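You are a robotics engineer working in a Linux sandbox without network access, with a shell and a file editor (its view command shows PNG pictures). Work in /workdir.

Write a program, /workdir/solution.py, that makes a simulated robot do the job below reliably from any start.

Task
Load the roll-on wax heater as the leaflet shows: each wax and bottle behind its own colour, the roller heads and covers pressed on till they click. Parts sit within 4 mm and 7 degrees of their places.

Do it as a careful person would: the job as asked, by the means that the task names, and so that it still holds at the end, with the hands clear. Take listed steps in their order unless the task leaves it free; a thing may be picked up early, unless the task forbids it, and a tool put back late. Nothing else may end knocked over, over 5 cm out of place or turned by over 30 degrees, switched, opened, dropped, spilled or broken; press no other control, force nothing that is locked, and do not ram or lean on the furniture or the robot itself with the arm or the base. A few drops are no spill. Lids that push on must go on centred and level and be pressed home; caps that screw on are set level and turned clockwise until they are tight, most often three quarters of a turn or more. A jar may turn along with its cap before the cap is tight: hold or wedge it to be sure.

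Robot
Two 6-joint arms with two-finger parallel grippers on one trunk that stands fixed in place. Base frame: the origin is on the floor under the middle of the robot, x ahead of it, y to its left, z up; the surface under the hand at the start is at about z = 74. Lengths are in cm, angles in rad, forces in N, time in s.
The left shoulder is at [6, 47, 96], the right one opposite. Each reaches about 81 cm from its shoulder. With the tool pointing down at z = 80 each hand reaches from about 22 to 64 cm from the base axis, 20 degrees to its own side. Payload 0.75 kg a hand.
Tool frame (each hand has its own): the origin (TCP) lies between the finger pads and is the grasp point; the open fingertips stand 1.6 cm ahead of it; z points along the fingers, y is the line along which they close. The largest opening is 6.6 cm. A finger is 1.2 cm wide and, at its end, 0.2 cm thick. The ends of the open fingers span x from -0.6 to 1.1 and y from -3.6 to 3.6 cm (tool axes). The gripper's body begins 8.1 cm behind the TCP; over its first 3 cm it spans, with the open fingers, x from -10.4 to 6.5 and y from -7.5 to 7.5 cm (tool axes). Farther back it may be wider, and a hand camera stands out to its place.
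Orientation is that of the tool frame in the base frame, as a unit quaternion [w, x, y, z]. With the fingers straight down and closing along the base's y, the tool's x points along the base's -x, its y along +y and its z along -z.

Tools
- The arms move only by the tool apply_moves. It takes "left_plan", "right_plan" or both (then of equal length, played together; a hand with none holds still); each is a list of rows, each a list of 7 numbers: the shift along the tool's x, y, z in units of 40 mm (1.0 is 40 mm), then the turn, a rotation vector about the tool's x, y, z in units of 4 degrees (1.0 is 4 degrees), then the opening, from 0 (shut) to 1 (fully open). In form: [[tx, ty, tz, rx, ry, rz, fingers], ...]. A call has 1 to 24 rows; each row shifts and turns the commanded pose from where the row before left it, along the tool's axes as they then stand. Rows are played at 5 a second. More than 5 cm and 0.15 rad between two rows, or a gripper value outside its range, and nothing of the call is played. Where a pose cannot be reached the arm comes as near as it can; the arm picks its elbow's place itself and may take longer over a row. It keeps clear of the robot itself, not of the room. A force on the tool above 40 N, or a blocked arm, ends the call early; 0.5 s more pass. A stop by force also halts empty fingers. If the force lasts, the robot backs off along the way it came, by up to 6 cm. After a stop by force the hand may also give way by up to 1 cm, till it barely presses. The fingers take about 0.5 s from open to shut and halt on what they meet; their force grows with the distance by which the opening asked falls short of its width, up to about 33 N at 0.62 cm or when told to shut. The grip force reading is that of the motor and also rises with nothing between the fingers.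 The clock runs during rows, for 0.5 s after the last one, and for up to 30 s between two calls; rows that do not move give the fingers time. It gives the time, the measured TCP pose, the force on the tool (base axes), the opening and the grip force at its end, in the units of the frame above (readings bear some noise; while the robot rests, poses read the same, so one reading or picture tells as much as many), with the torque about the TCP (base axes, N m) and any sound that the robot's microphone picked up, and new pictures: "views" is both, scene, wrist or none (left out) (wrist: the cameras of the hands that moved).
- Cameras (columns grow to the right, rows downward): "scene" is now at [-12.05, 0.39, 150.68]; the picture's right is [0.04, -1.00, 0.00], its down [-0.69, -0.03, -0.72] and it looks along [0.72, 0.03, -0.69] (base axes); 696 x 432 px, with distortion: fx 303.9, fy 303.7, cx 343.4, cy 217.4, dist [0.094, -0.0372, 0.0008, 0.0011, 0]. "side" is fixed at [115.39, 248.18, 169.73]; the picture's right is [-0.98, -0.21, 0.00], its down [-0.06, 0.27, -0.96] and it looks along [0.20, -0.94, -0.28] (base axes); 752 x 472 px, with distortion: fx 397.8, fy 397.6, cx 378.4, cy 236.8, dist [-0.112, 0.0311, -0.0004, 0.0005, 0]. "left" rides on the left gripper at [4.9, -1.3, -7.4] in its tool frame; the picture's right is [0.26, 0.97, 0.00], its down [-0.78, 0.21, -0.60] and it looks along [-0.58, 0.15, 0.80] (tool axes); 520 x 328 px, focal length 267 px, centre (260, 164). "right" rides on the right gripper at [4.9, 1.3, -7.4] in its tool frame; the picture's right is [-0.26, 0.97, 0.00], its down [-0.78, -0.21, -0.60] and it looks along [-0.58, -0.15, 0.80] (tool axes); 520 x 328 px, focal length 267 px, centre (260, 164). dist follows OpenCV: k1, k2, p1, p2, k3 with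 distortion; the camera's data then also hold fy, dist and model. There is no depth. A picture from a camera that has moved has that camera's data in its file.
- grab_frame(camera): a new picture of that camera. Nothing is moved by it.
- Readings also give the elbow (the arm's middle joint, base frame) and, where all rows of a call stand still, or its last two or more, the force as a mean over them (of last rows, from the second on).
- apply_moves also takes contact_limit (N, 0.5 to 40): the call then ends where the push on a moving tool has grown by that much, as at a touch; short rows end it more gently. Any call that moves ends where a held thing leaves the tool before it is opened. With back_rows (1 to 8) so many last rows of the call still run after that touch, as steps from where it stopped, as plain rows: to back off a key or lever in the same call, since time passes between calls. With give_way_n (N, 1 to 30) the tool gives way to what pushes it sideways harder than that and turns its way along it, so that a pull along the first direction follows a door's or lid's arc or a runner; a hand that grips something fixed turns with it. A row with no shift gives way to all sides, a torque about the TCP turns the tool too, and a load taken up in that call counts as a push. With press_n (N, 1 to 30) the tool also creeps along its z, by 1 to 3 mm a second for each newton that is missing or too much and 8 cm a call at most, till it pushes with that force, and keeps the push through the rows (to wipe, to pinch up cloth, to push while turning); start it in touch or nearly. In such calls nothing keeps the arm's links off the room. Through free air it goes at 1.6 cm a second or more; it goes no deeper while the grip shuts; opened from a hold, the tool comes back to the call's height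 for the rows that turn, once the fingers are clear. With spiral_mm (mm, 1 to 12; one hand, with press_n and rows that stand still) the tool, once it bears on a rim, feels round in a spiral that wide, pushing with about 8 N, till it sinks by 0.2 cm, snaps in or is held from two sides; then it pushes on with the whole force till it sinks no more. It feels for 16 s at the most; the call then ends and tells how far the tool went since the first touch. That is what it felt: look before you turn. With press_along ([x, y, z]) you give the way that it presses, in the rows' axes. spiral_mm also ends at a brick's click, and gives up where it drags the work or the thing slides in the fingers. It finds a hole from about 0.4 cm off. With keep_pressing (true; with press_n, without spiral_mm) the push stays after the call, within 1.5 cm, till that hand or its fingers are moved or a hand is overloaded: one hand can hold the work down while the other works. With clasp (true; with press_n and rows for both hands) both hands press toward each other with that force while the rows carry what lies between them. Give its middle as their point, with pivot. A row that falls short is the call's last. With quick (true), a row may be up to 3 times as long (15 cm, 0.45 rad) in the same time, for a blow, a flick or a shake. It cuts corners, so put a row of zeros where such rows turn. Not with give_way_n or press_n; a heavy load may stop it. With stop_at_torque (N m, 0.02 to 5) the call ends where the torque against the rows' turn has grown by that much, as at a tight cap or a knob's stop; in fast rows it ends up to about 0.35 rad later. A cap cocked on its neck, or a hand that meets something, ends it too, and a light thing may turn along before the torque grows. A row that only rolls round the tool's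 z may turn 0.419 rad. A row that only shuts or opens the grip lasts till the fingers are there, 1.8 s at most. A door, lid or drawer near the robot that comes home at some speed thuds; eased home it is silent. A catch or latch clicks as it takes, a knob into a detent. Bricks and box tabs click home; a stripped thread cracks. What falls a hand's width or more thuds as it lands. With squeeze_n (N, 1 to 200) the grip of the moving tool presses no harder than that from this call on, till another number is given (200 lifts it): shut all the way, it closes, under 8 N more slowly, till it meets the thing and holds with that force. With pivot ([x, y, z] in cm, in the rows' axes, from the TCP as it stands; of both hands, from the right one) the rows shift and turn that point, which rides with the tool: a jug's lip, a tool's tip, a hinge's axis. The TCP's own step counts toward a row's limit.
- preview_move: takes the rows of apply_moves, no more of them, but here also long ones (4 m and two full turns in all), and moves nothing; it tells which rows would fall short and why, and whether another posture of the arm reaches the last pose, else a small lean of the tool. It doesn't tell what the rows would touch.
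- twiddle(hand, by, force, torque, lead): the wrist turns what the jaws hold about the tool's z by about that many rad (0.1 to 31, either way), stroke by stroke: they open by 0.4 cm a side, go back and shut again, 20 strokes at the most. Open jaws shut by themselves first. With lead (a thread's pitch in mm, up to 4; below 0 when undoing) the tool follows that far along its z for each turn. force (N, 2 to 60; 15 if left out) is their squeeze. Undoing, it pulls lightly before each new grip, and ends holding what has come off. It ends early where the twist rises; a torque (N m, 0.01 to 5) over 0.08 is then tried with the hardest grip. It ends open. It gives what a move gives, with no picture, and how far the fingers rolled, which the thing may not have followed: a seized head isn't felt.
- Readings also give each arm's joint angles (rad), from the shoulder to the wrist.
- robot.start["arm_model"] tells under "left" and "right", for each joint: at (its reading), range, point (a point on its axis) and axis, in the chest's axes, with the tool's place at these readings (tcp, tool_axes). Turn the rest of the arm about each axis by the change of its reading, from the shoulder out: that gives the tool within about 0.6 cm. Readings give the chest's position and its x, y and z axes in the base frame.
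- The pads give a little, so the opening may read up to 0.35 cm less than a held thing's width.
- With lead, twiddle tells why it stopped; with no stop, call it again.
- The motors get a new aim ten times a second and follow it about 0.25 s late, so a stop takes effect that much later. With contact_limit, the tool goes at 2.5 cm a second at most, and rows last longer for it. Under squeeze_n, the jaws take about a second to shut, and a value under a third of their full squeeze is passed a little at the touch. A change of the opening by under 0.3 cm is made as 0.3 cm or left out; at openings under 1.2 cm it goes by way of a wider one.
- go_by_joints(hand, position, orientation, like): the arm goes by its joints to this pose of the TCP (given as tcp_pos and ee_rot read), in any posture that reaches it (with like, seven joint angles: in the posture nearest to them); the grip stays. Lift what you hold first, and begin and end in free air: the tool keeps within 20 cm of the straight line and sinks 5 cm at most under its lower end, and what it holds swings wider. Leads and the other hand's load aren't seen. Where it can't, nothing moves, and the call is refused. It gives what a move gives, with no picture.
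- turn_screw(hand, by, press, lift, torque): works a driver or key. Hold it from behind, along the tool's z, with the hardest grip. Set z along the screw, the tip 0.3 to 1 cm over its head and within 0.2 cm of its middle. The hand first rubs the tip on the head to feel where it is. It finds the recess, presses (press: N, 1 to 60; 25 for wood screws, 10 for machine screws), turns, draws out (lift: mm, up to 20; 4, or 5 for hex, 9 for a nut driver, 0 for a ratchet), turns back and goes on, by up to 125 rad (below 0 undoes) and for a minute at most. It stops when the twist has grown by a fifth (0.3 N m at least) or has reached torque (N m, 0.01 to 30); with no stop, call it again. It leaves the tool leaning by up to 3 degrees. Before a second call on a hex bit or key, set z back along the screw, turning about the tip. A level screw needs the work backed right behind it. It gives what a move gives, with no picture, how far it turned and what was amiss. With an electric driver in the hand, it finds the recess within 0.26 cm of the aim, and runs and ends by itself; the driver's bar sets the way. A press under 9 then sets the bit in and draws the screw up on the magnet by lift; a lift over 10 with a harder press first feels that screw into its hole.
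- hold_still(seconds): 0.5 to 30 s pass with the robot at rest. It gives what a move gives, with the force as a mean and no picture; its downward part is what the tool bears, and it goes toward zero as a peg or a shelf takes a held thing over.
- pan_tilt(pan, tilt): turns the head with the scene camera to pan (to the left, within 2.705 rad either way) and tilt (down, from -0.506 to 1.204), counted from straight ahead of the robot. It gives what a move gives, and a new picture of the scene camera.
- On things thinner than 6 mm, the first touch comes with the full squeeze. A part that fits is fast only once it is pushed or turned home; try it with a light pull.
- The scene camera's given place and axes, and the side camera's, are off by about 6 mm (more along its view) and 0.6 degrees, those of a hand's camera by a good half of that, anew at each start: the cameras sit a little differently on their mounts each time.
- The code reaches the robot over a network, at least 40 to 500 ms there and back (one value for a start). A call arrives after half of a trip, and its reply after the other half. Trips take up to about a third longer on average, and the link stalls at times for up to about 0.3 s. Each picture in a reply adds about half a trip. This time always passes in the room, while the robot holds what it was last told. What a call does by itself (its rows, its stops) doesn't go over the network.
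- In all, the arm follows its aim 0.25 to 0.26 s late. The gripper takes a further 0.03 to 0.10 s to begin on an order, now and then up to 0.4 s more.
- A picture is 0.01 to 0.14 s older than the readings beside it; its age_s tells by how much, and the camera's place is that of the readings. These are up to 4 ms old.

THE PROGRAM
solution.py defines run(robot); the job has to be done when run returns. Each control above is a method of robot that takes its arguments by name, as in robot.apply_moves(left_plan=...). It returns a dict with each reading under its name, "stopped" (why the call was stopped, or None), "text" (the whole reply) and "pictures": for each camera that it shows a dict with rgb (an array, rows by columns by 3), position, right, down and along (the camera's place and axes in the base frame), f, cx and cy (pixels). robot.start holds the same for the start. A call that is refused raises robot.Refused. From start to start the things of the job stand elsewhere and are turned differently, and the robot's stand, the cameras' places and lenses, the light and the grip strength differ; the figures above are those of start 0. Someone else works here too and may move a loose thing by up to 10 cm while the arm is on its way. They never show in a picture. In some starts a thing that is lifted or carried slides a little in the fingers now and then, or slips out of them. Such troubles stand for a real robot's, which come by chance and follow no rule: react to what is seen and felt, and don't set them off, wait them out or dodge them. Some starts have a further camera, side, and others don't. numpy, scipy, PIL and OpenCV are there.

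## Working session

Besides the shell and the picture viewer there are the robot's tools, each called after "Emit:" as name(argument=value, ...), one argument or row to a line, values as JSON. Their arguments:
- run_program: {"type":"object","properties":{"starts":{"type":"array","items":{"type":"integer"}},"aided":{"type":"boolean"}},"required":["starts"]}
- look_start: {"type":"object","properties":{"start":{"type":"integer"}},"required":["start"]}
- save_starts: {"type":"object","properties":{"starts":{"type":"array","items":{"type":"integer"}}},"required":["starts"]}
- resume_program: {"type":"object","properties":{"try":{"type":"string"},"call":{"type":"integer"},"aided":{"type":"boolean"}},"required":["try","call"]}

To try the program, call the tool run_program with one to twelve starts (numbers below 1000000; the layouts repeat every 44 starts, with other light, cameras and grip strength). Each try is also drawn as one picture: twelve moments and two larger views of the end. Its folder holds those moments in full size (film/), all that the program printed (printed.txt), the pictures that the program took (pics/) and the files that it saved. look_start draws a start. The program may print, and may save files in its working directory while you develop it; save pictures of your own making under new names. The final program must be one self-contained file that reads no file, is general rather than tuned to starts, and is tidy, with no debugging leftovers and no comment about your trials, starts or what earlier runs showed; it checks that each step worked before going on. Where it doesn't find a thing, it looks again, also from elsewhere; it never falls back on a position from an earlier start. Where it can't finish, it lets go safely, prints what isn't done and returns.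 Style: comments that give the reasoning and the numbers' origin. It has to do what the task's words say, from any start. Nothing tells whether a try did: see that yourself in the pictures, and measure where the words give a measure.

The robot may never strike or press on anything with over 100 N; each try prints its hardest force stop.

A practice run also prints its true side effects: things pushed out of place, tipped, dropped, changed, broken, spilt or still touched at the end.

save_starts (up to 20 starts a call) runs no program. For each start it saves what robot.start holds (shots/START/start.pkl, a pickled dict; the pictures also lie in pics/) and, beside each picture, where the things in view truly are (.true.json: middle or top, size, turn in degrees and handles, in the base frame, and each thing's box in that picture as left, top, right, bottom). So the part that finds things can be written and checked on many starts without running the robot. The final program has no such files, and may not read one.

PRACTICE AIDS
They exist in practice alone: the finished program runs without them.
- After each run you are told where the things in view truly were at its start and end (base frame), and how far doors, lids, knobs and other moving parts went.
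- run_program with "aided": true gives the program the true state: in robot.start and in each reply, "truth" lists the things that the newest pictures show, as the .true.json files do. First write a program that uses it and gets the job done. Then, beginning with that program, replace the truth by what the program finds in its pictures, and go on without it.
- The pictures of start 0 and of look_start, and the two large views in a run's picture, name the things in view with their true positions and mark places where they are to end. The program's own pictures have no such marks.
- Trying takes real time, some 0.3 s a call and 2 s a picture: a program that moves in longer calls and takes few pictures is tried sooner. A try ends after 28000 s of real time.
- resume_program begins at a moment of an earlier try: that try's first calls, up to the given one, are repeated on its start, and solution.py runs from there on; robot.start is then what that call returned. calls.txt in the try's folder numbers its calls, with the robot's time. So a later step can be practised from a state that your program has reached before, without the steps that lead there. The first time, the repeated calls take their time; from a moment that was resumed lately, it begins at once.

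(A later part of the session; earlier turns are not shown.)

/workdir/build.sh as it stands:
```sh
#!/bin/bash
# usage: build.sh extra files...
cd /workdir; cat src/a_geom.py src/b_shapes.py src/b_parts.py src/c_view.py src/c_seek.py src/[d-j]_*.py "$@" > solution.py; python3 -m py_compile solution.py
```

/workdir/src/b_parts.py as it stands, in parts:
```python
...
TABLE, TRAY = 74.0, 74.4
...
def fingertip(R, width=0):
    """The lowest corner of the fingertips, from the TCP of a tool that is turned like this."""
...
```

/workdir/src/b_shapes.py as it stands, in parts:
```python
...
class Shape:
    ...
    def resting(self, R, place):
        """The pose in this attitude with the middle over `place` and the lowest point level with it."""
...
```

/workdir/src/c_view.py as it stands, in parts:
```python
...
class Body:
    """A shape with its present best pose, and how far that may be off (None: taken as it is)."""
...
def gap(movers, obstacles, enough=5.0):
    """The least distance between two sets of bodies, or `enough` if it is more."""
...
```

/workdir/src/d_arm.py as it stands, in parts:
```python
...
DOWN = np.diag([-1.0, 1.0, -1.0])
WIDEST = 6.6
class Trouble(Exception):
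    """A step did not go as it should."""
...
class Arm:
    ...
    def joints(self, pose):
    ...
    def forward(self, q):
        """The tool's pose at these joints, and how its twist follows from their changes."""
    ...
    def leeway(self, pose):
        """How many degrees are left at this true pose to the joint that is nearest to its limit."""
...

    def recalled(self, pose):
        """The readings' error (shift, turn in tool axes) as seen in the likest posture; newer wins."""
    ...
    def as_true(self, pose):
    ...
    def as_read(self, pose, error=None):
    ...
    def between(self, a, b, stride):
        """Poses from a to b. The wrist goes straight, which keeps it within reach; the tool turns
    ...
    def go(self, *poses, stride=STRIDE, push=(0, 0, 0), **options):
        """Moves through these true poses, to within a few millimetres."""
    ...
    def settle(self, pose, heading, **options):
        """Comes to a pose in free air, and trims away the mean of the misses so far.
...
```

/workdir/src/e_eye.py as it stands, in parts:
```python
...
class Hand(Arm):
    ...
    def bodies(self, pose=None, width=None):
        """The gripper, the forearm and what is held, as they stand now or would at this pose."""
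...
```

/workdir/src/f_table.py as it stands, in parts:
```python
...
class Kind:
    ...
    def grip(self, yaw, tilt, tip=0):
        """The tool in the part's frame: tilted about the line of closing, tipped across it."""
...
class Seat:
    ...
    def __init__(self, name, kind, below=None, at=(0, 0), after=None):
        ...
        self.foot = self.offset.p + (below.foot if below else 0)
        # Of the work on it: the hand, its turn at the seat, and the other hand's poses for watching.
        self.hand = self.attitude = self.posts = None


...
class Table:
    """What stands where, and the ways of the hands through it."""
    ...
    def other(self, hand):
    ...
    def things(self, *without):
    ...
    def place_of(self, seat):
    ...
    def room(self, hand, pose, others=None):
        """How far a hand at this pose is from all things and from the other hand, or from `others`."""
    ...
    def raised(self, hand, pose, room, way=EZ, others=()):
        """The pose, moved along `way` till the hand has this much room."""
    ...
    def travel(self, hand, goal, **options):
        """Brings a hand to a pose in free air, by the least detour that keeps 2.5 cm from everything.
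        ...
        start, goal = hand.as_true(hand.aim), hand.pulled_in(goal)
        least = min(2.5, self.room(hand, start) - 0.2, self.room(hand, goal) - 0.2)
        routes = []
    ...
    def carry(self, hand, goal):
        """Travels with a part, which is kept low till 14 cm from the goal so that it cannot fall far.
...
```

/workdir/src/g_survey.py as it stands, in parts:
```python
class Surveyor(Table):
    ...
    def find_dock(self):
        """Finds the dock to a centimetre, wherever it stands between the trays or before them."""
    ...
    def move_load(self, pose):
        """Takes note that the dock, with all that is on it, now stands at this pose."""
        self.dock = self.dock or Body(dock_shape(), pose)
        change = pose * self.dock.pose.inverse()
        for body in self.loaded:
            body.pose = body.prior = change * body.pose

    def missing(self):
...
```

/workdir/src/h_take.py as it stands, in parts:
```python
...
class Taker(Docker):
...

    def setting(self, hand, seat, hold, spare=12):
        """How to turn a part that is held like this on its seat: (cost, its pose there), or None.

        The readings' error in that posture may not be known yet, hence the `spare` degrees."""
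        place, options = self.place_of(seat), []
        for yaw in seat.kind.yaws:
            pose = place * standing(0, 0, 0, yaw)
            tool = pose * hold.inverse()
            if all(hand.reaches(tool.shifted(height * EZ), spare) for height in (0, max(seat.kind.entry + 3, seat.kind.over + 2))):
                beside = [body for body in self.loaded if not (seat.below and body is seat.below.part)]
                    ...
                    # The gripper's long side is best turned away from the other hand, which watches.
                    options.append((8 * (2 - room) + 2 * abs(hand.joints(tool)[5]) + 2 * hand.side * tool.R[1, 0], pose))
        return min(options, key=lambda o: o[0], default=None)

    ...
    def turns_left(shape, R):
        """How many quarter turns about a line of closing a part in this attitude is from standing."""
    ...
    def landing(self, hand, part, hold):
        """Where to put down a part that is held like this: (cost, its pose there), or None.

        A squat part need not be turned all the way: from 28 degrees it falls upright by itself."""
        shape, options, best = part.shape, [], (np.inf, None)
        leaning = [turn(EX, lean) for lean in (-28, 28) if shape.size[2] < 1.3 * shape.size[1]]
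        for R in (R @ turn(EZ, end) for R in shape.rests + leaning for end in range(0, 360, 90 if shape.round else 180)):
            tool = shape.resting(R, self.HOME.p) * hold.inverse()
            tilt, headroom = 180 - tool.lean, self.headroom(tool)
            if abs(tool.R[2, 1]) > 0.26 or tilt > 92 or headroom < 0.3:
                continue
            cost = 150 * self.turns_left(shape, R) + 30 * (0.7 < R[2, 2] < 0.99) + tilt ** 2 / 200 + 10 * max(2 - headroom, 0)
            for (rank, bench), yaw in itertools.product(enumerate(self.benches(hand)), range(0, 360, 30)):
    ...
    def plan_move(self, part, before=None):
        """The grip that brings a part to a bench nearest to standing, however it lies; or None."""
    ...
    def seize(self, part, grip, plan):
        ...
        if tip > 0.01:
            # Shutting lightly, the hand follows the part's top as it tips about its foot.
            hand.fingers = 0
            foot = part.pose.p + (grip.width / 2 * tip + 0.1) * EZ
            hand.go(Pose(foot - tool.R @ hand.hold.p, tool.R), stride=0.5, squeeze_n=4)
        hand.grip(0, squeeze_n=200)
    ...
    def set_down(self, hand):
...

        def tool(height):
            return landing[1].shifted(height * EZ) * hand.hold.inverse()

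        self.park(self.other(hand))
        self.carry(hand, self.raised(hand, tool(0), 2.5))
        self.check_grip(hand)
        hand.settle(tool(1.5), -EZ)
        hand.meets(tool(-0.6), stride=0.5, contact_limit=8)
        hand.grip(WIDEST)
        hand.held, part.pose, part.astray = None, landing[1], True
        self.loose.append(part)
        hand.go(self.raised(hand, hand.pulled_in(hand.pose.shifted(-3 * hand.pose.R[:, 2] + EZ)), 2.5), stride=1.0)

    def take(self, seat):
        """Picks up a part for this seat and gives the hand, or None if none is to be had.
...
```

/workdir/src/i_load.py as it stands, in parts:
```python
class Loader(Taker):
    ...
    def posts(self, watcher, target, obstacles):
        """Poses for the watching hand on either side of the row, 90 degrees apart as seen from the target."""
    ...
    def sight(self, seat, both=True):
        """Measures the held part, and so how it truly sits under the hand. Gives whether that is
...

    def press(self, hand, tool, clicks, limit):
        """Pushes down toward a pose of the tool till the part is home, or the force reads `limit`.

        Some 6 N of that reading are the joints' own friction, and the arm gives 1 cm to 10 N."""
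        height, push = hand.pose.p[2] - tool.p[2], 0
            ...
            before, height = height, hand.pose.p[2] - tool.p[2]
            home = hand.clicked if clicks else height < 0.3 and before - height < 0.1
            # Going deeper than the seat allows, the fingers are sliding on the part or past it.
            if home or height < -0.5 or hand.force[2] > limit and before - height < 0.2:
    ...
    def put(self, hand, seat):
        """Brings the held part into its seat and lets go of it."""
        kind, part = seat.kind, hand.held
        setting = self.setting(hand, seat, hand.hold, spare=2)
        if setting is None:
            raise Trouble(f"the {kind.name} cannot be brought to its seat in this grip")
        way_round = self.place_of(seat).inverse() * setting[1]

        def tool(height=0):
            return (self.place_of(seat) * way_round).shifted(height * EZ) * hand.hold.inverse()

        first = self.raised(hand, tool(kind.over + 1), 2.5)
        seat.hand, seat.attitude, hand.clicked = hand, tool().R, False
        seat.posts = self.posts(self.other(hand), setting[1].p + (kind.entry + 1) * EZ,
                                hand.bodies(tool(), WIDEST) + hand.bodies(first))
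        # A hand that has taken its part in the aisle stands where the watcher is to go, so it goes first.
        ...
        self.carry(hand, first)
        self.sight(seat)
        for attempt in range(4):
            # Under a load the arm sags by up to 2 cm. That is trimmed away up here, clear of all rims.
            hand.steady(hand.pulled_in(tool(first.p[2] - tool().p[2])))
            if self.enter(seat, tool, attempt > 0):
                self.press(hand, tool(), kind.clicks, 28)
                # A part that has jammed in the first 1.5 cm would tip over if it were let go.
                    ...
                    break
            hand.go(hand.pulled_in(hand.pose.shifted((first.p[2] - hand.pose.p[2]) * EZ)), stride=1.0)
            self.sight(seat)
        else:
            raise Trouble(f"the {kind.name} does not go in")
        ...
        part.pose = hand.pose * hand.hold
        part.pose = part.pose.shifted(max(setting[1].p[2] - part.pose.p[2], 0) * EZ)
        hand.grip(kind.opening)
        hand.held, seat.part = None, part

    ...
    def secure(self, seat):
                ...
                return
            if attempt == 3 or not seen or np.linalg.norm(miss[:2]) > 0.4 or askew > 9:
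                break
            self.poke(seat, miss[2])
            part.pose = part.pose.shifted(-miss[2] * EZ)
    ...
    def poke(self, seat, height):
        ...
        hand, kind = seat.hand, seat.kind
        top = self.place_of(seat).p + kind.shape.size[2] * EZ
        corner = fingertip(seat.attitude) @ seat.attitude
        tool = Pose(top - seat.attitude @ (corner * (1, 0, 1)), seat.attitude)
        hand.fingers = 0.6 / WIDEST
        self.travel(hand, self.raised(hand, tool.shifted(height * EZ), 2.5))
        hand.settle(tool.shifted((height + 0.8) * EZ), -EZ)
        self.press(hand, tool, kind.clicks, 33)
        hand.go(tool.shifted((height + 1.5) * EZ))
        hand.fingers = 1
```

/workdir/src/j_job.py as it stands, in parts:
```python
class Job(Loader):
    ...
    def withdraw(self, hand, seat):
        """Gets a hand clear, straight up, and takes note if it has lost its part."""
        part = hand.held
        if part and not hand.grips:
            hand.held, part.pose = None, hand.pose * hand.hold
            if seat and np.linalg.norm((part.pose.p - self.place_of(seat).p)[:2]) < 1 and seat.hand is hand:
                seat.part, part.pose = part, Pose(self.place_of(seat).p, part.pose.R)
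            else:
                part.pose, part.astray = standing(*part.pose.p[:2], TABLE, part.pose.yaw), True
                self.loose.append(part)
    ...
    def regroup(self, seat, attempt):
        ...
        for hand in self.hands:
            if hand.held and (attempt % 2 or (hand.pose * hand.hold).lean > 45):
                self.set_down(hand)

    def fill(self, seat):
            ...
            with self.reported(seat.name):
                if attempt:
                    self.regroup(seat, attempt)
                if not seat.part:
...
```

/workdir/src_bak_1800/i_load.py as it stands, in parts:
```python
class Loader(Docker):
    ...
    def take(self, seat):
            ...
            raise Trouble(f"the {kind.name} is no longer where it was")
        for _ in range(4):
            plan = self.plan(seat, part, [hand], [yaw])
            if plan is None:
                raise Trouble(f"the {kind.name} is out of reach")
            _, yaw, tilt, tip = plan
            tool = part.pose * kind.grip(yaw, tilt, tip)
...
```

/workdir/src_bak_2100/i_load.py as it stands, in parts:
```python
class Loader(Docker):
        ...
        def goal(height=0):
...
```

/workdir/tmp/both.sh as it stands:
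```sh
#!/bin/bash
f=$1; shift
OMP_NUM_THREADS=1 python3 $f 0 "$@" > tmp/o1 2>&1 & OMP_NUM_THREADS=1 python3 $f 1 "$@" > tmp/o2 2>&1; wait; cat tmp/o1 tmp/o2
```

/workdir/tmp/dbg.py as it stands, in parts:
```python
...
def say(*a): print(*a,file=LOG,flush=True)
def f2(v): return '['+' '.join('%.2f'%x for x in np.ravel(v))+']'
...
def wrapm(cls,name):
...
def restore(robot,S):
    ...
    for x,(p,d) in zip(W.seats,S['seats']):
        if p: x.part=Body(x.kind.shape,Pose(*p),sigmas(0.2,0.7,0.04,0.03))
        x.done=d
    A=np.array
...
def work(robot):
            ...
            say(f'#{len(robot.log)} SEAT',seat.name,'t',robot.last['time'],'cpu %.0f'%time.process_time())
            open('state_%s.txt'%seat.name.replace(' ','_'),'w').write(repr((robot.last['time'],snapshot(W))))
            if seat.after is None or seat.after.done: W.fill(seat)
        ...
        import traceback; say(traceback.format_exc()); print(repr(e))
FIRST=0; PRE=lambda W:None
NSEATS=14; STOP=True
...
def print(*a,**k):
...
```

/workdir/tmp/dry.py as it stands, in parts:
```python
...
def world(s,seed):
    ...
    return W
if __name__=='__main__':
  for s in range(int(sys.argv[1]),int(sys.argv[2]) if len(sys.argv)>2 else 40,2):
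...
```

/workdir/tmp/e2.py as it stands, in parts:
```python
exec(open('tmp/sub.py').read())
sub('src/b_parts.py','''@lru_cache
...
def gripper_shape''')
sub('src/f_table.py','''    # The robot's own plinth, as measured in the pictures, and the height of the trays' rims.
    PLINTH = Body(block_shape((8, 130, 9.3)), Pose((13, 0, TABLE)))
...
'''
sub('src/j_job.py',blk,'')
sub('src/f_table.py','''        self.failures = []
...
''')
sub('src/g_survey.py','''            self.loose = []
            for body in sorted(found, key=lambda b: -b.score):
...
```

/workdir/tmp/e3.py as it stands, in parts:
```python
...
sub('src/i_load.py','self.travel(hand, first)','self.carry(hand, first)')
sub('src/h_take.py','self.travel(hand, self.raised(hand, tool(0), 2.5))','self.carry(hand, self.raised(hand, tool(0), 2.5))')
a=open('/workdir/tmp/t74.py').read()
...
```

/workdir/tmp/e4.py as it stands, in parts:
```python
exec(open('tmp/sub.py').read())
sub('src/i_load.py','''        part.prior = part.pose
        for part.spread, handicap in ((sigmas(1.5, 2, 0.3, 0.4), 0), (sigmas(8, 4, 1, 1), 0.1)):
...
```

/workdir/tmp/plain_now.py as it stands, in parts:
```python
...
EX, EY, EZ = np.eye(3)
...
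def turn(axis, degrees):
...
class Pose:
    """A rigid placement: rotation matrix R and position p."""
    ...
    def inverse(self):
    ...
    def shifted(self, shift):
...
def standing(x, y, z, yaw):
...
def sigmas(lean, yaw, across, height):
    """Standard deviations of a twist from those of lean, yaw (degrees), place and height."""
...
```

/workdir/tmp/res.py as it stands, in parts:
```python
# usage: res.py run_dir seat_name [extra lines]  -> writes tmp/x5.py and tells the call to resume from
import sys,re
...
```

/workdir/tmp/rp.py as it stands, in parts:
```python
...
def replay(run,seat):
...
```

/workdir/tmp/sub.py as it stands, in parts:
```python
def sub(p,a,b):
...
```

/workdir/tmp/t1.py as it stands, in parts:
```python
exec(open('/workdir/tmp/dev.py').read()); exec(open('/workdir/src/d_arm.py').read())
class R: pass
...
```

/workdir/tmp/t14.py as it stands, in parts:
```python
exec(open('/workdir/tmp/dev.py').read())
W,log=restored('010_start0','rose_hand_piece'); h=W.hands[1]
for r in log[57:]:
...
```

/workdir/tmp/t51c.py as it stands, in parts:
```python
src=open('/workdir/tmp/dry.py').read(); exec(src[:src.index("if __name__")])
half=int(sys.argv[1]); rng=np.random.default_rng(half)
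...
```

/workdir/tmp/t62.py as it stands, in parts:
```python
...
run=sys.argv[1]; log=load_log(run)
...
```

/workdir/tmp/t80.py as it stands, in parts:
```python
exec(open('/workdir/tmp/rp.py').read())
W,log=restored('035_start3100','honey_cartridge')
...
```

```bash
cd /workdir; cp -r src src_bak_1130; cat > tmp/ed1.py <<'E'
exec(open('tmp/sub.py').read())
sub('src/g_survey.py','''        change = pose * self.dock.pose.inverse()
        for body in self.loaded:
            body.pose = body.prior = change * body.pose
''','''        change = pose * self.dock.pose.inverse()
        for body in self.loaded:
            body.pose = body.prior = pose if body is self.dock else change * body.pose
''')
sub('src/f_table.py','''        # Of the work on it: the hand, its turn at the seat, and the other hand's poses for watching.
        self.hand = self.attitude = self.posts = None
''','''        # Of the work on it: the hand, its reading at the seat, and the other hand's poses for watching.
        self.hand = self.reading = self.posts = None
''')
sub('src/h_take.py','''    def setting(self, hand, seat, hold, spare=12):
        """How to turn a part that is held like this on its seat: (cost, its pose there), or None.

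        The readings' error in that posture may not be known yet, hence the `spare` degrees."""
        place, options = self.place_of(seat), []
        for yaw in seat.kind.yaws:
            pose = place * standing(0, 0, 0, yaw)
            tool = pose * hold.inverse()
''','''    def setting(self, hand, seat, hold, spare=12, yaws=None):
        """How to turn a part that is held like this on its seat: (cost, yaw), or None.

        The readings' error in that posture may not be known yet, hence the `spare` degrees."""
        place, options = self.place_of(seat), []
        for yaw in yaws or seat.kind.yaws:
            tool = place * standing(0, 0, 0, yaw) * hold.inverse()
''')
sub('src/h_take.py','''2 * hand.side * tool.R[1, 0], pose))
        return min(options, key=lambda o: o[0], default=None)''','''2 * hand.side * tool.R[1, 0], yaw))
        return min(options, default=None)''')
sub('src/h_take.py','''        A squat part need not be turned all the way: from 28 degrees it falls upright by itself."""
        shape, options, best = part.shape, [], (np.inf, None)
        leaning = [turn(EX, lean) for lean in (-28, 28) if shape.size[2] < 1.3 * shape.size[1]]
        for R in (R @ turn(EZ, end) for R in shape.rests + leaning for end in range(0, 360, 90 if shape.round else 180)):
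''','''        A squat part need not be turned all the way: from 28 degrees it falls upright by itself.
        If the grip allows no attitude of rest, the part is put down as it hangs from an upright tool."""
        shape, options, best = part.shape, [], (np.inf, None)
        leaning = [turn(EX, lean) for lean in (-28, 28) if shape.size[2] < 1.3 * shape.size[1]]
        rests = [R @ turn(EZ, end) for R in shape.rests + leaning for end in range(0, 360, 90 if shape.round else 180)]
        for R, cost in [*zip(rests, itertools.repeat(0)), (DOWN @ hold.R, 600)]:
''')
sub('src/h_take.py','''            cost = 150 * self.turns_left(shape, R) + 30''','''            cost += 150 * self.turns_left(shape, R) + 30''')
sub('src/h_take.py','''            # Shutting lightly, the hand follows the part's top as it tips about its foot.
            hand.fingers = 0
            foot = part.pose.p + (grip.width / 2 * tip + 0.1) * EZ
''','''            # Shutting lightly, the hand follows the part's top as it tips about its foot. The part
            # ends deeper in the fingers than is aimed for, by some 6 % of the grip's height.
            hand.fingers = 0
            foot = part.pose.p + (grip.width / 2 * tip + 0.06 * grip.tool.p[2]) * EZ
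''')
sub('src/i_load.py','''    def press(self, hand, tool, clicks, limit):
        """Pushes down toward a pose of the tool till the part is home, or the force reads `limit`.

        Some 6 N''','''    def press(self, hand, tool, limit, by_height):
        """Pushes down toward a pose of the tool till the part is home, or the force reads `limit`.

        Home is told by a click, or `by_height` where that is known well enough.
        Some 6 N''')
sub('src/i_load.py','''            home = hand.clicked if clicks else height < 0.3 and before - height < 0.1
''','''            home = height < 0.3 and before - height < 0.1 if by_height else hand.clicked
''')
sub('src/i_load.py','''        setting = self.setting(hand, seat, hand.hold, spare=2)
        if setting is None:
            raise Trouble(f"the {kind.name} cannot be brought to its seat in this grip")
        way_round = self.place_of(seat).inverse() * setting[1]

        def tool(height=0):
            return (self.place_of(seat) * way_round).shifted(height * EZ) * hand.hold.inverse()

        first = self.raised(hand, tool(kind.over + 1), 2.5)
        seat.hand, seat.attitude, hand.clicked = hand, tool().R, False
        seat.posts = self.posts(self.other(hand), setting[1].p + (kind.entry + 1) * EZ,
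''','''
        def way_round(spare, yaws=None):
            setting = self.setting(hand, seat, hand.hold, spare, yaws)
            if setting is None:
                raise Trouble(f"the {kind.name} cannot be brought to its seat in this grip")
            return setting[1]

        def tool(height=0):
            return self.place_of(seat) * standing(0, 0, height, yaw) * hand.hold.inverse()

        yaw = way_round(2)
        first = self.raised(hand, tool(kind.over + 1), 2.5)
        seat.hand, seat.reading, hand.clicked = hand, hand.as_read(tool()), False
        seat.posts = self.posts(self.other(hand), self.place_of(seat).p + (kind.entry + 1) * EZ,
''')
sub('src/i_load.py','''        self.sight(seat)
        for attempt in range(4):
            # Under a load''','''        for _ in range(4):
            # The part may have slid in the fingers, so that the arm no longer reaches the seat with it.
            self.sight(seat)
            way_round(-1, [yaw])
            # Under a load''')
sub('src/i_load.py','''        for _ in range(4):
            # The part may''','''        for attempt in range(4):
            # The part may''')
sub('src/i_load.py','''                self.press(hand, tool(), kind.clicks, 28)''','''                self.press(hand, tool(), 28, by_height=not kind.clicks)''')
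sub('src/i_load.py''''''','''stride=1.0)
            self.sight(seat)
        else:''','''stride=1.0)
        else:''')
sub('src/i_load.py','''        part.pose = part.pose.shifted(max(setting[1].p[2] - part.pose.p[2], 0) * EZ)
        hand.grip(kind.opening)
''','''        part.pose = part.pose.shifted(max(self.place_of(seat).p[2] - part.pose.p[2], 0) * EZ)
        seat.reading = hand.read
        hand.grip(kind.opening)
''')
sub('src/i_load.py','''            if attempt == 3 or not seen or np.linalg.norm(miss[:2]) > 0.4 or askew > 9:
                break
''','''            if not seen or np.linalg.norm(miss[:2]) > 0.4 or askew > 9:
                break
            if attempt == 3:
                if seat.below and not kind.clicks:
                    # It stays, since pulling on it would lift the part that it is wedged in.
                    raise Trouble(f"the {kind.name} does not go home")
                break
''')
sub('src/i_load.py','''        top = self.place_of(seat).p + kind.shape.size[2] * EZ
        corner = fingertip(seat.attitude) @ seat.attitude
        tool = Pose(top - seat.attitude @ (corner * (1, 0, 1)), seat.attitude)
        hand.fingers = 0.6 / WIDEST
        self.travel(hand, self.raised(hand, tool.shifted(height * EZ), 2.5))
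        hand.settle(tool.shifted((height + 0.8) * EZ), -EZ)
        self.press(hand, tool, kind.clicks, 33)
        hand.go(tool.shifted((height + 1.5) * EZ))
''','''
        def tool(height):
            # The part lay midway between the fingers, which tells more than the pictures do.
            left = hand.as_true(seat.reading)
            top = left.inverse().carry(self.place_of(seat).carry((0, 0, kind.shape.size[2])))
            return (left * Pose((top - fingertip(left.R) @ left.R) * (1, 0, 1))).shifted(height * EZ)

        hand.fingers = 0.6 / WIDEST
        self.travel(hand, self.raised(hand, tool(height), 2.5))
        hand.settle(tool(height + 0.8), -EZ)
        self.press(hand, tool(-0.2), 33, by_height=False)
        hand.go(tool(height + 1.5))
''')
sub('src/j_job.py','''        part = hand.held
        if part and not hand.grips:
''','''        part = hand.held
        if part and not hand.grips and 1 < hand.width < hand.across:
            # It has slid down in the fingers, which now have it by its narrower top end.
            tips = hand.hold.inverse().carry((0.35, 0, 1.7))[2]
            hand.across, hand.hold = hand.width, hand.hold * Pose((tips - part.shape.blocks[0, 5]) * EZ)
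        if part and not hand.grips:
''')
sub('src/j_job.py','''            if hand.held and (attempt % 2 or (hand.pose * hand.hold).lean > 45):
''','''            if hand.held and (attempt % 2 or hand.held.shape is not seat.kind.shape or (hand.pose * hand.hold).lean > 45):
''')
sub('src/j_job.py','''                if attempt:
                    self.regroup''','''                if attempt or any(hand.held for hand in self.hands):
                    self.regroup''')
E
python3 tmp/ed1.py && sed -n 105,170p src/i_load.py
```

```text
            # Faint edges give its middle well, but its turn only to 1.5 degrees: that is averaged.
            middle, part.pose = part.middle, part.prior.moved(surprise / 2)
            part.pose = part.pose.shifted(middle - part.middle)
            surprise = part.pose.twist_from(part.prior)
        hand.hold = hand.pose.inverse() * part.pose
        return np.linalg.norm(surprise[3:]) < 0.25 and np.linalg.norm(surprise[:3]) < np.radians(2)

    def press(self, hand, tool, limit, by_height):
        """Pushes down toward a pose of the tool till the part is home, or the force reads `limit`.

        Home is told by a click, or `by_height` where that is known well enough.
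        Some 6 N of that reading are the joints' own friction, and the arm gives 1 cm to 10 N."""
        height, push = hand.pose.p[2] - tool.p[2], 0
        for _ in range(25):
            aim, left = 0, limit + 3 - hand.force[2]
            if height > 0.9:
                aim, push = max(height - np.clip(left / 10, 0.4, 1.5), 0), max(hand.force[2] - 6, 0)
            else:
                push += min(left, 5)
            if hand.meets(tool.shifted(aim * EZ), push=-push * EZ, stride=0.5):
                return
            before, height = height, hand.pose.p[2] - tool.p[2]
            home = height < 0.3 and before - height < 0.1 if by_height else hand.clicked
            # Going deeper than the seat allows, the fingers are sliding on the part or past it.
            if home or height < -0.5 or hand.force[2] > limit and before - height < 0.2:
                break
        hand.go(tool.shifted(height * EZ), push=-2 * EZ)

    def put(self, hand, seat):
        """Brings the held part into its seat and lets go of it."""
        kind, part = seat.kind, hand.held

        def way_round(spare, yaws=None):
            setting = self.setting(hand, seat, hand.hold, spare, yaws)
            if setting is None:
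                raise Trouble(f"the {kind.name} cannot be brought to its seat in this grip")
            return setting[1]

        def tool(height=0):
            return self.place_of(seat) * standing(0, 0, height, yaw) * hand.hold.inverse()

        yaw = way_round(2)
        first = self.raised(hand, tool(kind.over + 1), 2.5)
        seat.hand, seat.reading, hand.clicked = hand, hand.as_read(tool()), False
        seat.posts = self.posts(self.other(hand), self.place_of(seat).p + (kind.entry + 1) * EZ,
                                hand.bodies(tool(), WIDEST) + hand.bodies(first))
        # A hand that has taken its part in the aisle stands where the watcher is to go, so it goes first.
        if hand.side * (hand.pose.p[1] - self.aisle) < 17:
            self.park(self.other(hand))
        else:
            self.take_post(seat)
        self.carry(hand, first)
        for attempt in range(4):
            # The part may have slid in the fingers, so that the arm no longer reaches the seat with it.
            self.sight(seat)
            way_round(-1, [yaw])
            # Under a load the arm sags by up to 2 cm. That is trimmed away up here, clear of all rims.
            hand.steady(hand.pulled_in(tool(first.p[2] - tool().p[2])))
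            if self.enter(seat, tool, attempt > 0):
                self.press(hand, tool(), 28, by_height=not kind.clicks)
                # A part that has jammed in the first 1.5 cm would tip over if it were let go.
                if kind.clicks or hand.pose.p[2] - tool().p[2] < kind.entry - 1.5:
                    break
            hand.go(hand.pulled_in(hand.pose.shifted((first.p[2] - hand.pose.p[2]) * EZ)), stride=1.0)
        else:
            raise Trouble(f"the {kind.name} does not go in")
```

```bash
cd /workdir; python3 - <<'E'
exec(open('tmp/sub.py').read())
sub('src/j_job.py','''        if part and not hand.grips and 1 < hand.width < hand.across:
            # It has slid down in the fingers, which now have it by its narrower top end.
            tips = hand.hold.inverse().carry((0.35, 0, 1.7))[2]
            hand.across, hand.hold = hand.width, hand.hold * Pose((tips - part.shape.blocks[0, 5]) * EZ)
''','''        if part and not hand.grips and hand.fingers == 0:
            hand.grip(0)
            if 1 < hand.width < hand.across:
                # It has slid down in the fingers, which now have it by its narrower top end.
                tips = hand.hold.inverse().carry((0.35, 0, 1.7))[2]
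                hand.across, hand.hold = hand.width, hand.hold * Pose((tips - part.shape.blocks[0, 5]) * EZ)
''')
E
cat > tmp/t81.py <<'E'
src=open('/workdir/tmp/dry.py').read(); exec(src[:src.index("if __name__")])
half=int(sys.argv[1]); rng=np.random.default_rng(half+10)
for n in range(int(sys.argv[2])):
    s=rng.integers(40); W=world(s,n); W.find_dock(); W.move_load(W.home)
    k=[0,3,6,9,12,0][n%6]+rng.integers(3); k=min(k,13); seat=W.seats[k]; shape=seat.kind.shape
    for x in W.seats[:k]:
        x.part=Body(x.kind.shape,W.place_of(x)); c=sorted([b for b in W.loose if b.shape is x.kind.shape],key=lambda b:b.pose.p[0])
        if c: W.loose.remove(c[0])
    c=sorted([b for b in W.loose if b.shape is shape],key=lambda b:b.pose.p[0])
    if not c: continue
    part=c[0]; p0=part.pose.p.copy()
    ri=1 if rng.uniform()<.7 else rng.integers(1,len(shape.rests))
    while True:
        u=rng.uniform(0,.8); place=p0*(1-u)+W.place_of(seat).p*u+rng.normal(size=3)*4; place[2]=TABLE; hd=rng.uniform(0,360)
        part.pose=shape.resting(turn(EZ,hd)@shape.rests[ri],place)
        if gap([part],W.things(part)+[W.PLINTH],1)>=.3: break
    t0=time.time(); g=W.plan_move(part)
    z=part.pose.R[:,2]
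    print(f'{seat.kind.name} rest {ri} at {f2(place[:2])} head {np.degrees(np.arctan2(z[1],z[0])):.0f} gap {gap([part],W.things(part)):.1f} aisle {W.aisle:.0f}:', 'NO PLAN' if not g else f'{g.hand.name} lean {W.landing(g.hand,part,g.hold)[1].lean:.0f}','%.0fs'%(time.time()-t0),flush=True)
E
time tmp/both.sh tmp/t81.py 90 > tmp/t81.out; for k in "hand piece" cartridge roller cover bottle; do echo $k $(grep -c "^$k" tmp/t81.out) $(grep "^$k" tmp/t81.out | grep -c "NO PLAN"); done; grep "NO PLAN" tmp/t81.out | sort
```

```text
hand piece 60 11
cartridge 30 1
roller 30 0
cover 30 0
bottle 30 0
cartridge rest 2 at [58.90 -31.37] head 48 gap 1.0 aisle 4: NO PLAN 1s
hand piece rest 1 at [34.50 26.91] head -61 gap 1.4 aisle -6: NO PLAN 0s
hand piece rest 1 at [47.12 22.29] head 18 gap 1.4 aisle 4: NO PLAN 0s
hand piece rest 1 at [48.67 39.05] head 106 gap 0.4 aisle 4: NO PLAN 0s
hand piece rest 1 at [50.25 34.34] head -32 gap 1.0 aisle -2: NO PLAN 0s
hand piece rest 1 at [53.99 32.72] head 47 gap 0.8 aisle 14: NO PLAN 0s
hand piece rest 1 at [59.38 17.66] head 1 gap 1.8 aisle -1: NO PLAN 0s
hand piece rest 1 at [75.78 39.92] head 121 gap 5.0 aisle 4: NO PLAN 0s
hand piece rest 2 at [44.26 30.31] head 50 gap 0.3 aisle -6: NO PLAN 2s
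hand piece rest 2 at [45.02 19.98] head 4 gap 1.0 aisle 0: NO PLAN 1s
hand piece rest 2 at [45.71 15.56] head -179 gap 0.6 aisle -6: NO PLAN 1s
hand piece rest 2 at [48.40 31.76] head -131 gap 0.7 aisle -6: NO PLAN 2s
real	3m28.435s
user	6m48.673s
sys	0m0.775s
```

```bash
cd /workdir; python3 tmp/t62.py 035_start82 66 80 "hand piece" | cut -c1-200; sed -n 24,29p runs/035_start82/debug.txt | cut -c1-200
```

```text
67 left [59.76 46.80 88.80] z [0.06 0.03 -1.00] y [-1.00 0.03 -0.06] F [0.0, 0.4, 1.9] 6.59  ['left'] [([60.7, 47.0, 78.7], -91.0, 0), ([67.6, 47.0, 78.7], -88.0, 0)]
68 left [60.03 46.54 85.31] z [0.05 0.03 -1.00] y [-1.00 0.03 -0.05] F [1.1, -0.2, 1.8] 6.59  ['left'] [([60.7, 47.0, 78.7], -91.0, 0), ([67.6, 47.0, 78.7], -88.0, 0)]
69 left [60.58 46.65 80.96] z [0.06 0.04 -1.00] y [-1.00 0.04 -0.06] F [-0.6, -1.1, 1.0] 5.62  [] [([60.7, 47.0, 78.7], -91.0, 0), ([67.6, 47.0, 78.7], -88.0, 0)]
70 left [59.87 46.66 80.73] z [0.06 0.04 -1.00] y [-1.00 0.04 -0.06] F [8.2, -0.1, -0.9] 3.82  [] [([60.1, 47.0, 78.9], -91.0, 8), ([67.6, 47.0, 78.7], -88.0, 0)]
71 left [59.79 46.66 80.72] z [0.06 0.04 -1.00] y [-1.00 0.04 -0.05] F [3.1, 0.3, 0.0] 3.74  [] [([60.0, 47.0, 78.9], -91.0, 8), ([67.6, 47.0, 78.7], -88.0, 0)]
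72 left [59.74 46.57 83.78] z [0.04 0.03 -1.00] y [-1.00 0.04 -0.04] F [-1.3, -0.1, -4.2] 3.74  [] [([59.9, 46.9, 82.0], -91.0, 7), ([67.6, 47.0, 78.7], -88.0, 0)]
73 right [38.10 -9.84 86.58] z [-0.60 0.57 -0.56] y [-0.69 -0.72 0.00] F [-3.3, -2.1, -0.3] 6.59  [] []
74 left [36.50 12.06 91.02] z [0.07 -0.02 -1.00] y [0.67 0.74 0.03] F [-4.3, 3.9, -1.6] 3.74  [] [([36.4, 11.3, 89.3], 139.0, 7)]
75 left [28.56 -0.23 92.39] z [-0.02 0.03 -1.00] y [1.00 0.01 -0.02] F [0.4, -1.0, 0.6] 3.74  [] [([27.9, -1.0, 90.7], 91.0, 5)]
77 right [29.13 -16.82 97.84] z [0.02 0.55 -0.83] y [-1.00 -0.02 -0.04] F [-2.1, -2.1, 0.0] 6.59  [] []
78 right [23.76 -51.87 99.71] z [0.01 0.13 -0.99] y [0.02 0.99 0.13] F [-1.9, 1.0, -1.4] 6.59  [] []
79 left [34.95 10.11 94.01] z [-0.04 0.02 -1.00] y [0.74 0.67 -0.02] F [3.7, -5.1, -1.5] 3.74  [] [([34.6, 9.4, 92.3], 133.0, 6)]
80 left [41.99 22.21 84.44] z [-0.01 0.06 -1.00] y [-0.00 1.00 0.06] F [0.0, 0.1, 0.6] 3.74  [] [([42.0, 21.9, 82.6], -178.0, 2)]
   #65 v2 mid [-8.02 0.77 5.69] foot [-7.99 0.81 1.44] yaw 0.2 lean 0.7 sup 0.76/170 true mid [-8.07 0.88 5.60] yaw -1 tilt 0 | chg r[-0.51 -0.43 0.30] p[0.08 0.08 0.03]
#65 SEAT rose hand piece t 218.8 cpu 55
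  #65 seize plan left [60.66 46.98 78.67] lean 0 tool tilt 6 w 3.8/5.6 true [60.7, 47.0, 78.7] tilt 0 yaw -91.0
  #67 confirm True r[-0.00 0.01 0.48] p[-0.01 0.00 0.03] err [0.00 0.02 0.02] [2.28 2.75 -0.83]
  #68 confirm True r[-0.03 -0.01 -0.11] p[0.01 -0.00 -0.02] err [0.01 0.00 0.00] [2.32 2.60 -0.83]
      #72 l miss r[-0.22 0.90 -0.31] p[-0.05 -0.09 -0.94] F [-1.30 -0.10 -4.20] w 3.74 
```

```bash
cd /workdir; cat > tmp/t82.py <<'E'
exec(open('/workdir/tmp/rp.py').read())
W,log=replay('035_start82','rose_hand_piece')
seat=seat_of(W,'rose_hand_piece')
old=Table.travel
def tr(W,hand,goal,**k):
    try: return old(W,hand,goal,**k)
    except Trouble as e:
        start=hand.as_true(hand.aim); print(e,f2(start.p),f2(goal.p),W.room(hand,start),W.room(hand,goal))
        print([round(W.room(hand,p),1) for p in hand.between(start,goal,2.5)])
        print([round(gap(hand.bodies(p),W.other(hand).bodies()),1) for p in hand.between(start,goal,2.5)])
        for aside in (4,9,16):
            r=[start.shifted((0,aside*hand.side,0)),goal.shifted((0,aside*hand.side,0)),goal]
            print(aside,[round(hand.leeway(p)) for p in r],[round(W.room(hand,p),1) for a,b in zip([start]+r,r) for p in hand.between(a,b,2.5)])
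        raise
Table.travel=tr
h=W.take(seat); W.put(h,seat)
E
python3 tmp/t82.py 2>&1 | tail -12
```

```text
Traceback (most recent call last):
  File "/workdir/tmp/t82.py", line 16, in <module>
    h=W.take(seat); W.put(h,seat)
                    ~~~~~^^^^^^^^
  File "<string>", line 159, in put
  File "<string>", line 89, in sight
  File "<string>", line 52, in look
  File "/workdir/tmp/t82.py", line 6, in tr
    try: return old(W,hand,goal,**k)
                ~~~^^^^^^^^^^^^^^^^^
  File "<string>", line 133, in travel
Trouble: the right hand has no free way
```

```bash
cd /workdir; python3 tmp/t82.py 2>&1 | head -7
```

```text
the right hand has no free way [29.49 -16.00 97.74] [16.98 -11.08 89.06] 4.665629038781864 3.7315440195723024
[np.float64(4.1), np.float64(2.7), np.float64(2.1), np.float64(2.2), np.float64(2.2), np.float64(2.1), np.float64(2.1), np.float64(2.0), np.float64(2.0), np.float64(1.9), np.float64(2.0), np.float64(2.2), np.float64(2.4), np.float64(3.1), np.float64(3.8), np.float64(3.7)]
[np.float64(4.1), np.float64(2.7), np.float64(2.1), np.float64(2.2), np.float64(2.2), np.float64(2.1), np.float64(2.1), np.float64(2.0), np.float64(2.0), np.float64(1.9), np.float64(2.0), np.float64(2.2), np.float64(2.4), np.float64(3.1), np.float64(4.2), 5.0]
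4 [31, -6, -4] [5, 5, 5, 5, 5, 5, 5, 5, 5, 5, 5, 5, 5, 5, 5, 5, np.float64(4.5), np.float64(3.9), np.float64(3.8), np.float64(3.7), np.float64(3.7), np.float64(3.7)]
9 [32, -7, -4] [5, 5, 5, 5, 5, 5, 5, 5, 5, 5, 5, 5, 5, 5, 5, 5, 5, 5, 5, 5, np.float64(4.8), np.float64(4.4), np.float64(3.9), np.float64(3.8), np.float64(3.7), np.float64(3.7), np.float64(3.7), np.float64(3.7), np.float64(3.7)]
16 [28, -5, -4] [5, 5, 5, 5, 5, 5, 5, 5, 5, 5, 5, np.float64(4.6), np.float64(4.1), np.float64(3.7), np.float64(3.5), np.float64(3.5), np.float64(3.2), np.float64(2.6), np.float64(2.0), np.float64(1.5), np.float64(1.1), np.float64(0.8), np.float64(0.5), np.float64(0.1), np.float64(0.0), np.float64(0.0), np.float64(0.0), np.float64(0.6), np.float64(2.3), np.float64(3.7), np.float64(3.7), np.float64(3.7), np.float64(3.7), np.float64(3.7)]
Traceback (most recent call last):
```

```bash
cd /workdir; python3 - <<'E'
exec(open('tmp/sub.py').read())
sub('src/d_arm.py','''    def recalled(self, pose):''','''    def nearest(self, pose):
        """This true pose, with each joint brought into its range."""
        return self.as_true(self.forward(np.clip(self.joints(self.as_read(pose)), self.LOWEST, self.HIGHEST))[0])

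    def recalled(self, pose):''')
sub('src/f_table.py','''        least = min(2.5, self.room(hand, start)''','''        # The goal was chosen before this error was known, which can shift a joint by 10 degrees.
        if -12 < hand.leeway(goal) < 0 and self.room(hand, hand.nearest(goal)) > 2:
            goal = hand.nearest(goal)
        least = min(2.5, self.room(hand, start)''')
E
python3 tmp/t82.py 2>&1 | tail -3; python3 tmp/res.py 035_start82 rose_cartridge 'FIRST=5; NSEATS=6'; ./build.sh tmp/spy.py tmp/dbg.py tmp/x5.py
```

```text
  File "<string>", line 18, in v
  File "<string>", line 32, in view
KeyError: 'right'
['735 2262.8 s apply_moves\n'] 2262.8
```

```bash
cd /workdir; python3 - <<'E'
exec(open('tmp/sub.py').read())
sub('tmp/dbg.py',"""            open('state_%s.txt'%seat.name.replace(' ','_'),'w')""","""            SEEN.append(seat.name); open('state_%s.txt'%(seat.name.replace(' ','_')+'2'*(SEEN.count(seat.name)>1)),'w')""")
sub('tmp/dbg.py',"FIRST=0; PRE","SEEN=[]; FIRST=0; PRE")
sub('tmp/dbg.py',"""        if p: x.part=Body(x.kind.shape,Pose(*p),sigmas(0.2,0.7,0.04,0.03))
""","""        if p: x.part=Body(x.kind.shape,Pose(*p),sigmas(0.2,0.7,0.04,0.03))
""")
E
cat > tmp/x9.py <<'E'
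@wrapm(Loader,'poke')
def _(old,W,seat,height):
    n=len(W.robot.log); old(W,seat,height); say(f'  #{n}-{len(W.robot.log)} poke {height:.2f}')
E
cat tmp/x9.py >> tmp/dbg.py
python3 tmp/res.py 035_start82 honey_cartridge 'FIRST=4; NSEATS=6'; ./build.sh tmp/spy.py tmp/dbg.py tmp/x5.py
```

```text
['179 514.7 s apply_moves\n'] 514.7
```

Emit:
resume_program(
  try="035_start82",
  call=179,
  aided=true,
)

```text
start 82: the program ran to its end; ended at 719 s after 95 calls; force stops 0; side effects: none; picture: runs/036_start82/film.png
truly, at the start (base frame, cm): wax heater dock middle [56.0, 9.9, 75.7], turned -107.0 degrees; wax hand piece middle [53.8, 47.0, 78.7], turned -94.0 degrees; honey wax cartridge middle [63.0, -29.0, 79.7], turned -85.0 degrees; wax hand piece middle [60.7, 47.0, 78.7], turned -91.0 degrees; rose wax cartridge middle [69.9, -29.0, 79.7], turned -89.0 degrees; wax hand piece middle [67.6, 47.0, 78.7], turned -88.0 degrees; aloe wax cartridge middle [56.1, -29.0, 79.7], turned -93.0 degrees; wax cleanser bottle middle [46.9, 47.3, 79.2], turned -100.0 degrees; wax oil bottle middle [49.2, -29.3, 79.2], turned -80.0 degrees; roller head middle [49.2, -18.3, 75.8], turned -95.0 degrees; heater cover middle [46.9, 36.3, 77.4], turned -86.0 degrees; roller head middle [56.1, -18.3, 75.8], turned -89.0 degrees; heater cover middle [53.8, 36.3, 77.4], turned -91.0 degrees; roller head middle [63.0, -18.3, 75.8], turned -83.0 degrees; heater cover middle [60.7, 36.3, 77.4], turned -96.0 degrees; wax tray middle [59.5, -23.5, 74.6], turned -90.0 degrees
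truly, at the end (base frame, cm): wax heater dock middle [27.2, -0.4, 75.7], turned -88.0 degrees; wax hand piece middle [27.8, 7.6, 79.6], turned 93.0 degrees; honey wax cartridge middle [27.8, 7.6, 81.2], turned -87.0 degrees; wax hand piece middle [28.0, -0.4, 79.6], turned 92.0 degrees; rose wax cartridge middle [27.9, -0.4, 81.3], turned -88.0 degrees; wax hand piece middle [28.2, -8.4, 79.6], turned 92.0 degrees; aloe wax cartridge middle [28.2, -8.4, 81.2], turned -87.0 degrees; wax cleanser bottle middle [46.9, 47.3, 79.2], turned -100.0 degrees; wax oil bottle middle [49.2, -29.3, 79.2], turned -80.0 degrees; roller head middle [49.2, -18.3, 75.8], turned -95.0 degrees; heater cover middle [46.9, 36.3, 77.4], turned -86.0 degrees; roller head middle [56.1, -18.3, 75.8], turned -89.0 degrees; heater cover middle [53.8, 36.3, 77.4], turned -91.0 degrees; roller head middle [63.0, -18.3, 75.8], turned -83.0 degrees; heater cover middle [60.7, 36.3, 77.4], turned -96.0 degrees; heater tray middle [57.2, 41.8, 74.6], turned -90.0 degrees
not done: [] rss MB 236
```

```bash
cd /workdir; awk '/SEAT rose cartridge/{f=1} f{print}' runs/036_start82/debug.txt | cut -c1-200
```

```text
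#36 SEAT rose cartridge t 593.2 cpu 7
  #36 seize plan right [70.40 -29.50 79.88] lean 0 tool tilt 27 w 2.4/4.2 true [69.9, -29.0, 79.7] tilt 0 yaw -89.0
  #37 confirm True r[0.00 0.00 -1.79] p[-0.52 -0.20 0.04] err [-0.00 0.00 -0.26] [-0.07 5.74 -5.64]
  #38 confirm True r[0.00 0.00 -0.12] p[-0.00 -0.02 0.03] err [0.00 0.00 -0.18] [0.12 5.73 -5.66]
      #42 r miss r[-0.03 1.03 -0.36] p[-0.47 -0.08 -0.82] F [0.80 0.20 -3.40] w 2.38 
      #44 r miss r[0.16 0.13 -0.12] p[-0.52 0.13 0.17] F [-2.50 -4.20 -1.80] w 2.38 
      #45 r miss r[0.15 0.05 0.26] p[-0.40 0.07 0.12] F [-0.10 0.00 0.70] w 2.38 
   #48 v2 mid [-0.28 1.51 18.70] foot [-0.44 1.40 13.41] yaw -0.8 lean 2.0 sup 0.81/191 true mid [-0.35 1.51 18.70] yaw -1 tilt 2 | chg r[1.51 1.10 -0.83] p[0.99 0.43 0.92]
      #49 r miss r[0.23 -0.25 0.03] p[-0.32 -0.11 0.16] F [1.20 0.50 0.80] w 2.38 
      #50 r miss r[-0.17 -0.15 0.03] p[-0.18 0.13 -0.11] F [-1.40 -0.10 -0.10] w 2.38 
      #51 r miss r[-0.26 -0.23 -0.05] p[-0.17 0.10 0.03] F [0.50 0.50 0.30] w 2.38 
      #52 r miss r[0.16 0.16 0.05] p[-0.16 0.06 -0.01] F [-0.30 0.40 1.00] w 2.38 
      #53 r miss r[-0.09 -0.24 0.03] p[0.08 0.09 0.21] F [1.50 0.70 -0.10] w 2.38 
   #54 v1 mid [-0.03 0.99 15.94] foot [-0.05 1.02 10.64] yaw -0.0 lean 0.4 sup 0.82/86 true mid [-0.07 0.90 16.00] yaw 0 tilt 1 | chg r[0.26 -0.11 -0.06] p[0.09 0.05 0.07]
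      #55 r miss r[0.03 -0.20 -0.16] p[0.03 0.05 0.11] F [-0.60 0.40 8.10] w 2.38 
      #56 r miss r[1.23 -0.66 0.39] p[-0.15 0.35 1.34] F [-3.00 -3.50 19.10] w 2.38 
      #57 r miss r[0.43 -0.31 0.40] p[-0.22 0.34 0.32] F [-2.10 0.70 16.50] w 2.34 
      #58 r miss r[0.43 -0.31 0.24] p[-0.25 0.31 0.65] F [-1.30 0.60 19.10] w 2.34 
      #59 r miss r[0.59 -0.30 -0.08] p[-0.24 0.26 0.55] F [-2.20 -2.80 20.60] w 2.34 
      #60 r miss r[0.67 -0.37 -0.41] p[-0.21 0.24 0.60] F [-1.20 -2.60 22.00] w 2.34 
      #61 r miss r[0.60 -0.29 -0.40] p[-0.17 0.20 0.67] F [-1.10 -1.00 25.80] w 2.34 
      #62 r miss r[0.27 -0.27 -0.57] p[-0.16 0.18 0.50] F [0.10 2.40 20.40] w 2.34 
      #63 r miss r[0.43 -0.28 -0.57] p[-0.16 0.16 0.83] F [-1.60 -2.10 24.80] w 2.34 
      #64 r miss r[0.43 -0.28 -0.41] p[-0.14 0.14 0.59] F [-1.20 -0.90 18.30] w 2.34 
      #65 r miss r[0.67 -0.37 -0.41] p[-0.13 0.15 1.01] F [-2.10 -3.60 26.00] w 2.34 
      #66 r miss r[0.51 -0.36 -0.57] p[-0.13 0.13 0.49] F [-1.00 -0.50 19.40] w 2.34 
      #67 r miss r[0.43 -0.28 -0.41] p[-0.12 0.12 0.77] F [-3.00 -1.80 24.10] w 2.34 
      #68 r miss r[-0.21 -0.09 -0.64] p[-0.07 -0.01 -0.05] F [-0.40 0.70 21.20] w 2.34 
      #69 r miss r[-0.13 -0.01 -0.64] p[-0.06 -0.00 0.35] F [0.00 -0.60 23.10] w 2.34 
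      #70 r miss r[-0.21 -0.09 -0.64] p[-0.02 -0.04 -0.03] F [-0.40 -0.10 21.00] w 2.38 
      #71 r miss r[-0.37 -0.09 -0.56] p[0.03 -0.02 0.35] F [-1.80 -2.40 27.40] w 2.38 
      #72 r miss r[-0.21 -0.26 -0.41] p[0.02 -0.03 0.43] F [-2.80 -1.60 32.70] w 2.38 
      #73 r miss r[-0.05 -0.11 -0.40] p[0.01 -0.05 0.09] F [1.10 4.10 0.50] w 2.38 
      #74 r miss r[0.03 -0.19 -0.40] p[0.06 -0.08 0.14] F [2.30 3.00 0.50] w 4.17 
   #78 v2 mid [0.06 0.76 7.92] foot [0.08 0.84 2.62] yaw -0.2 lean 0.9 sup 0.75/81 true mid [0.02 0.70 8.00] yaw 0 tilt 1 | chg r[-0.10 -0.83 0.33] p[-0.01 0.08 0.19]
  #78-89 poke 0.70
   #93 v2 mid [0.11 0.77 7.21] foot [0.06 0.87 1.91] yaw 0.0 lean 1.3 sup 0.76/64 true mid [0.02 0.70 7.30] yaw 0 tilt 1 | chg r[0.66 -0.28 0.20] p[0.03 0.02 -0.02]
```

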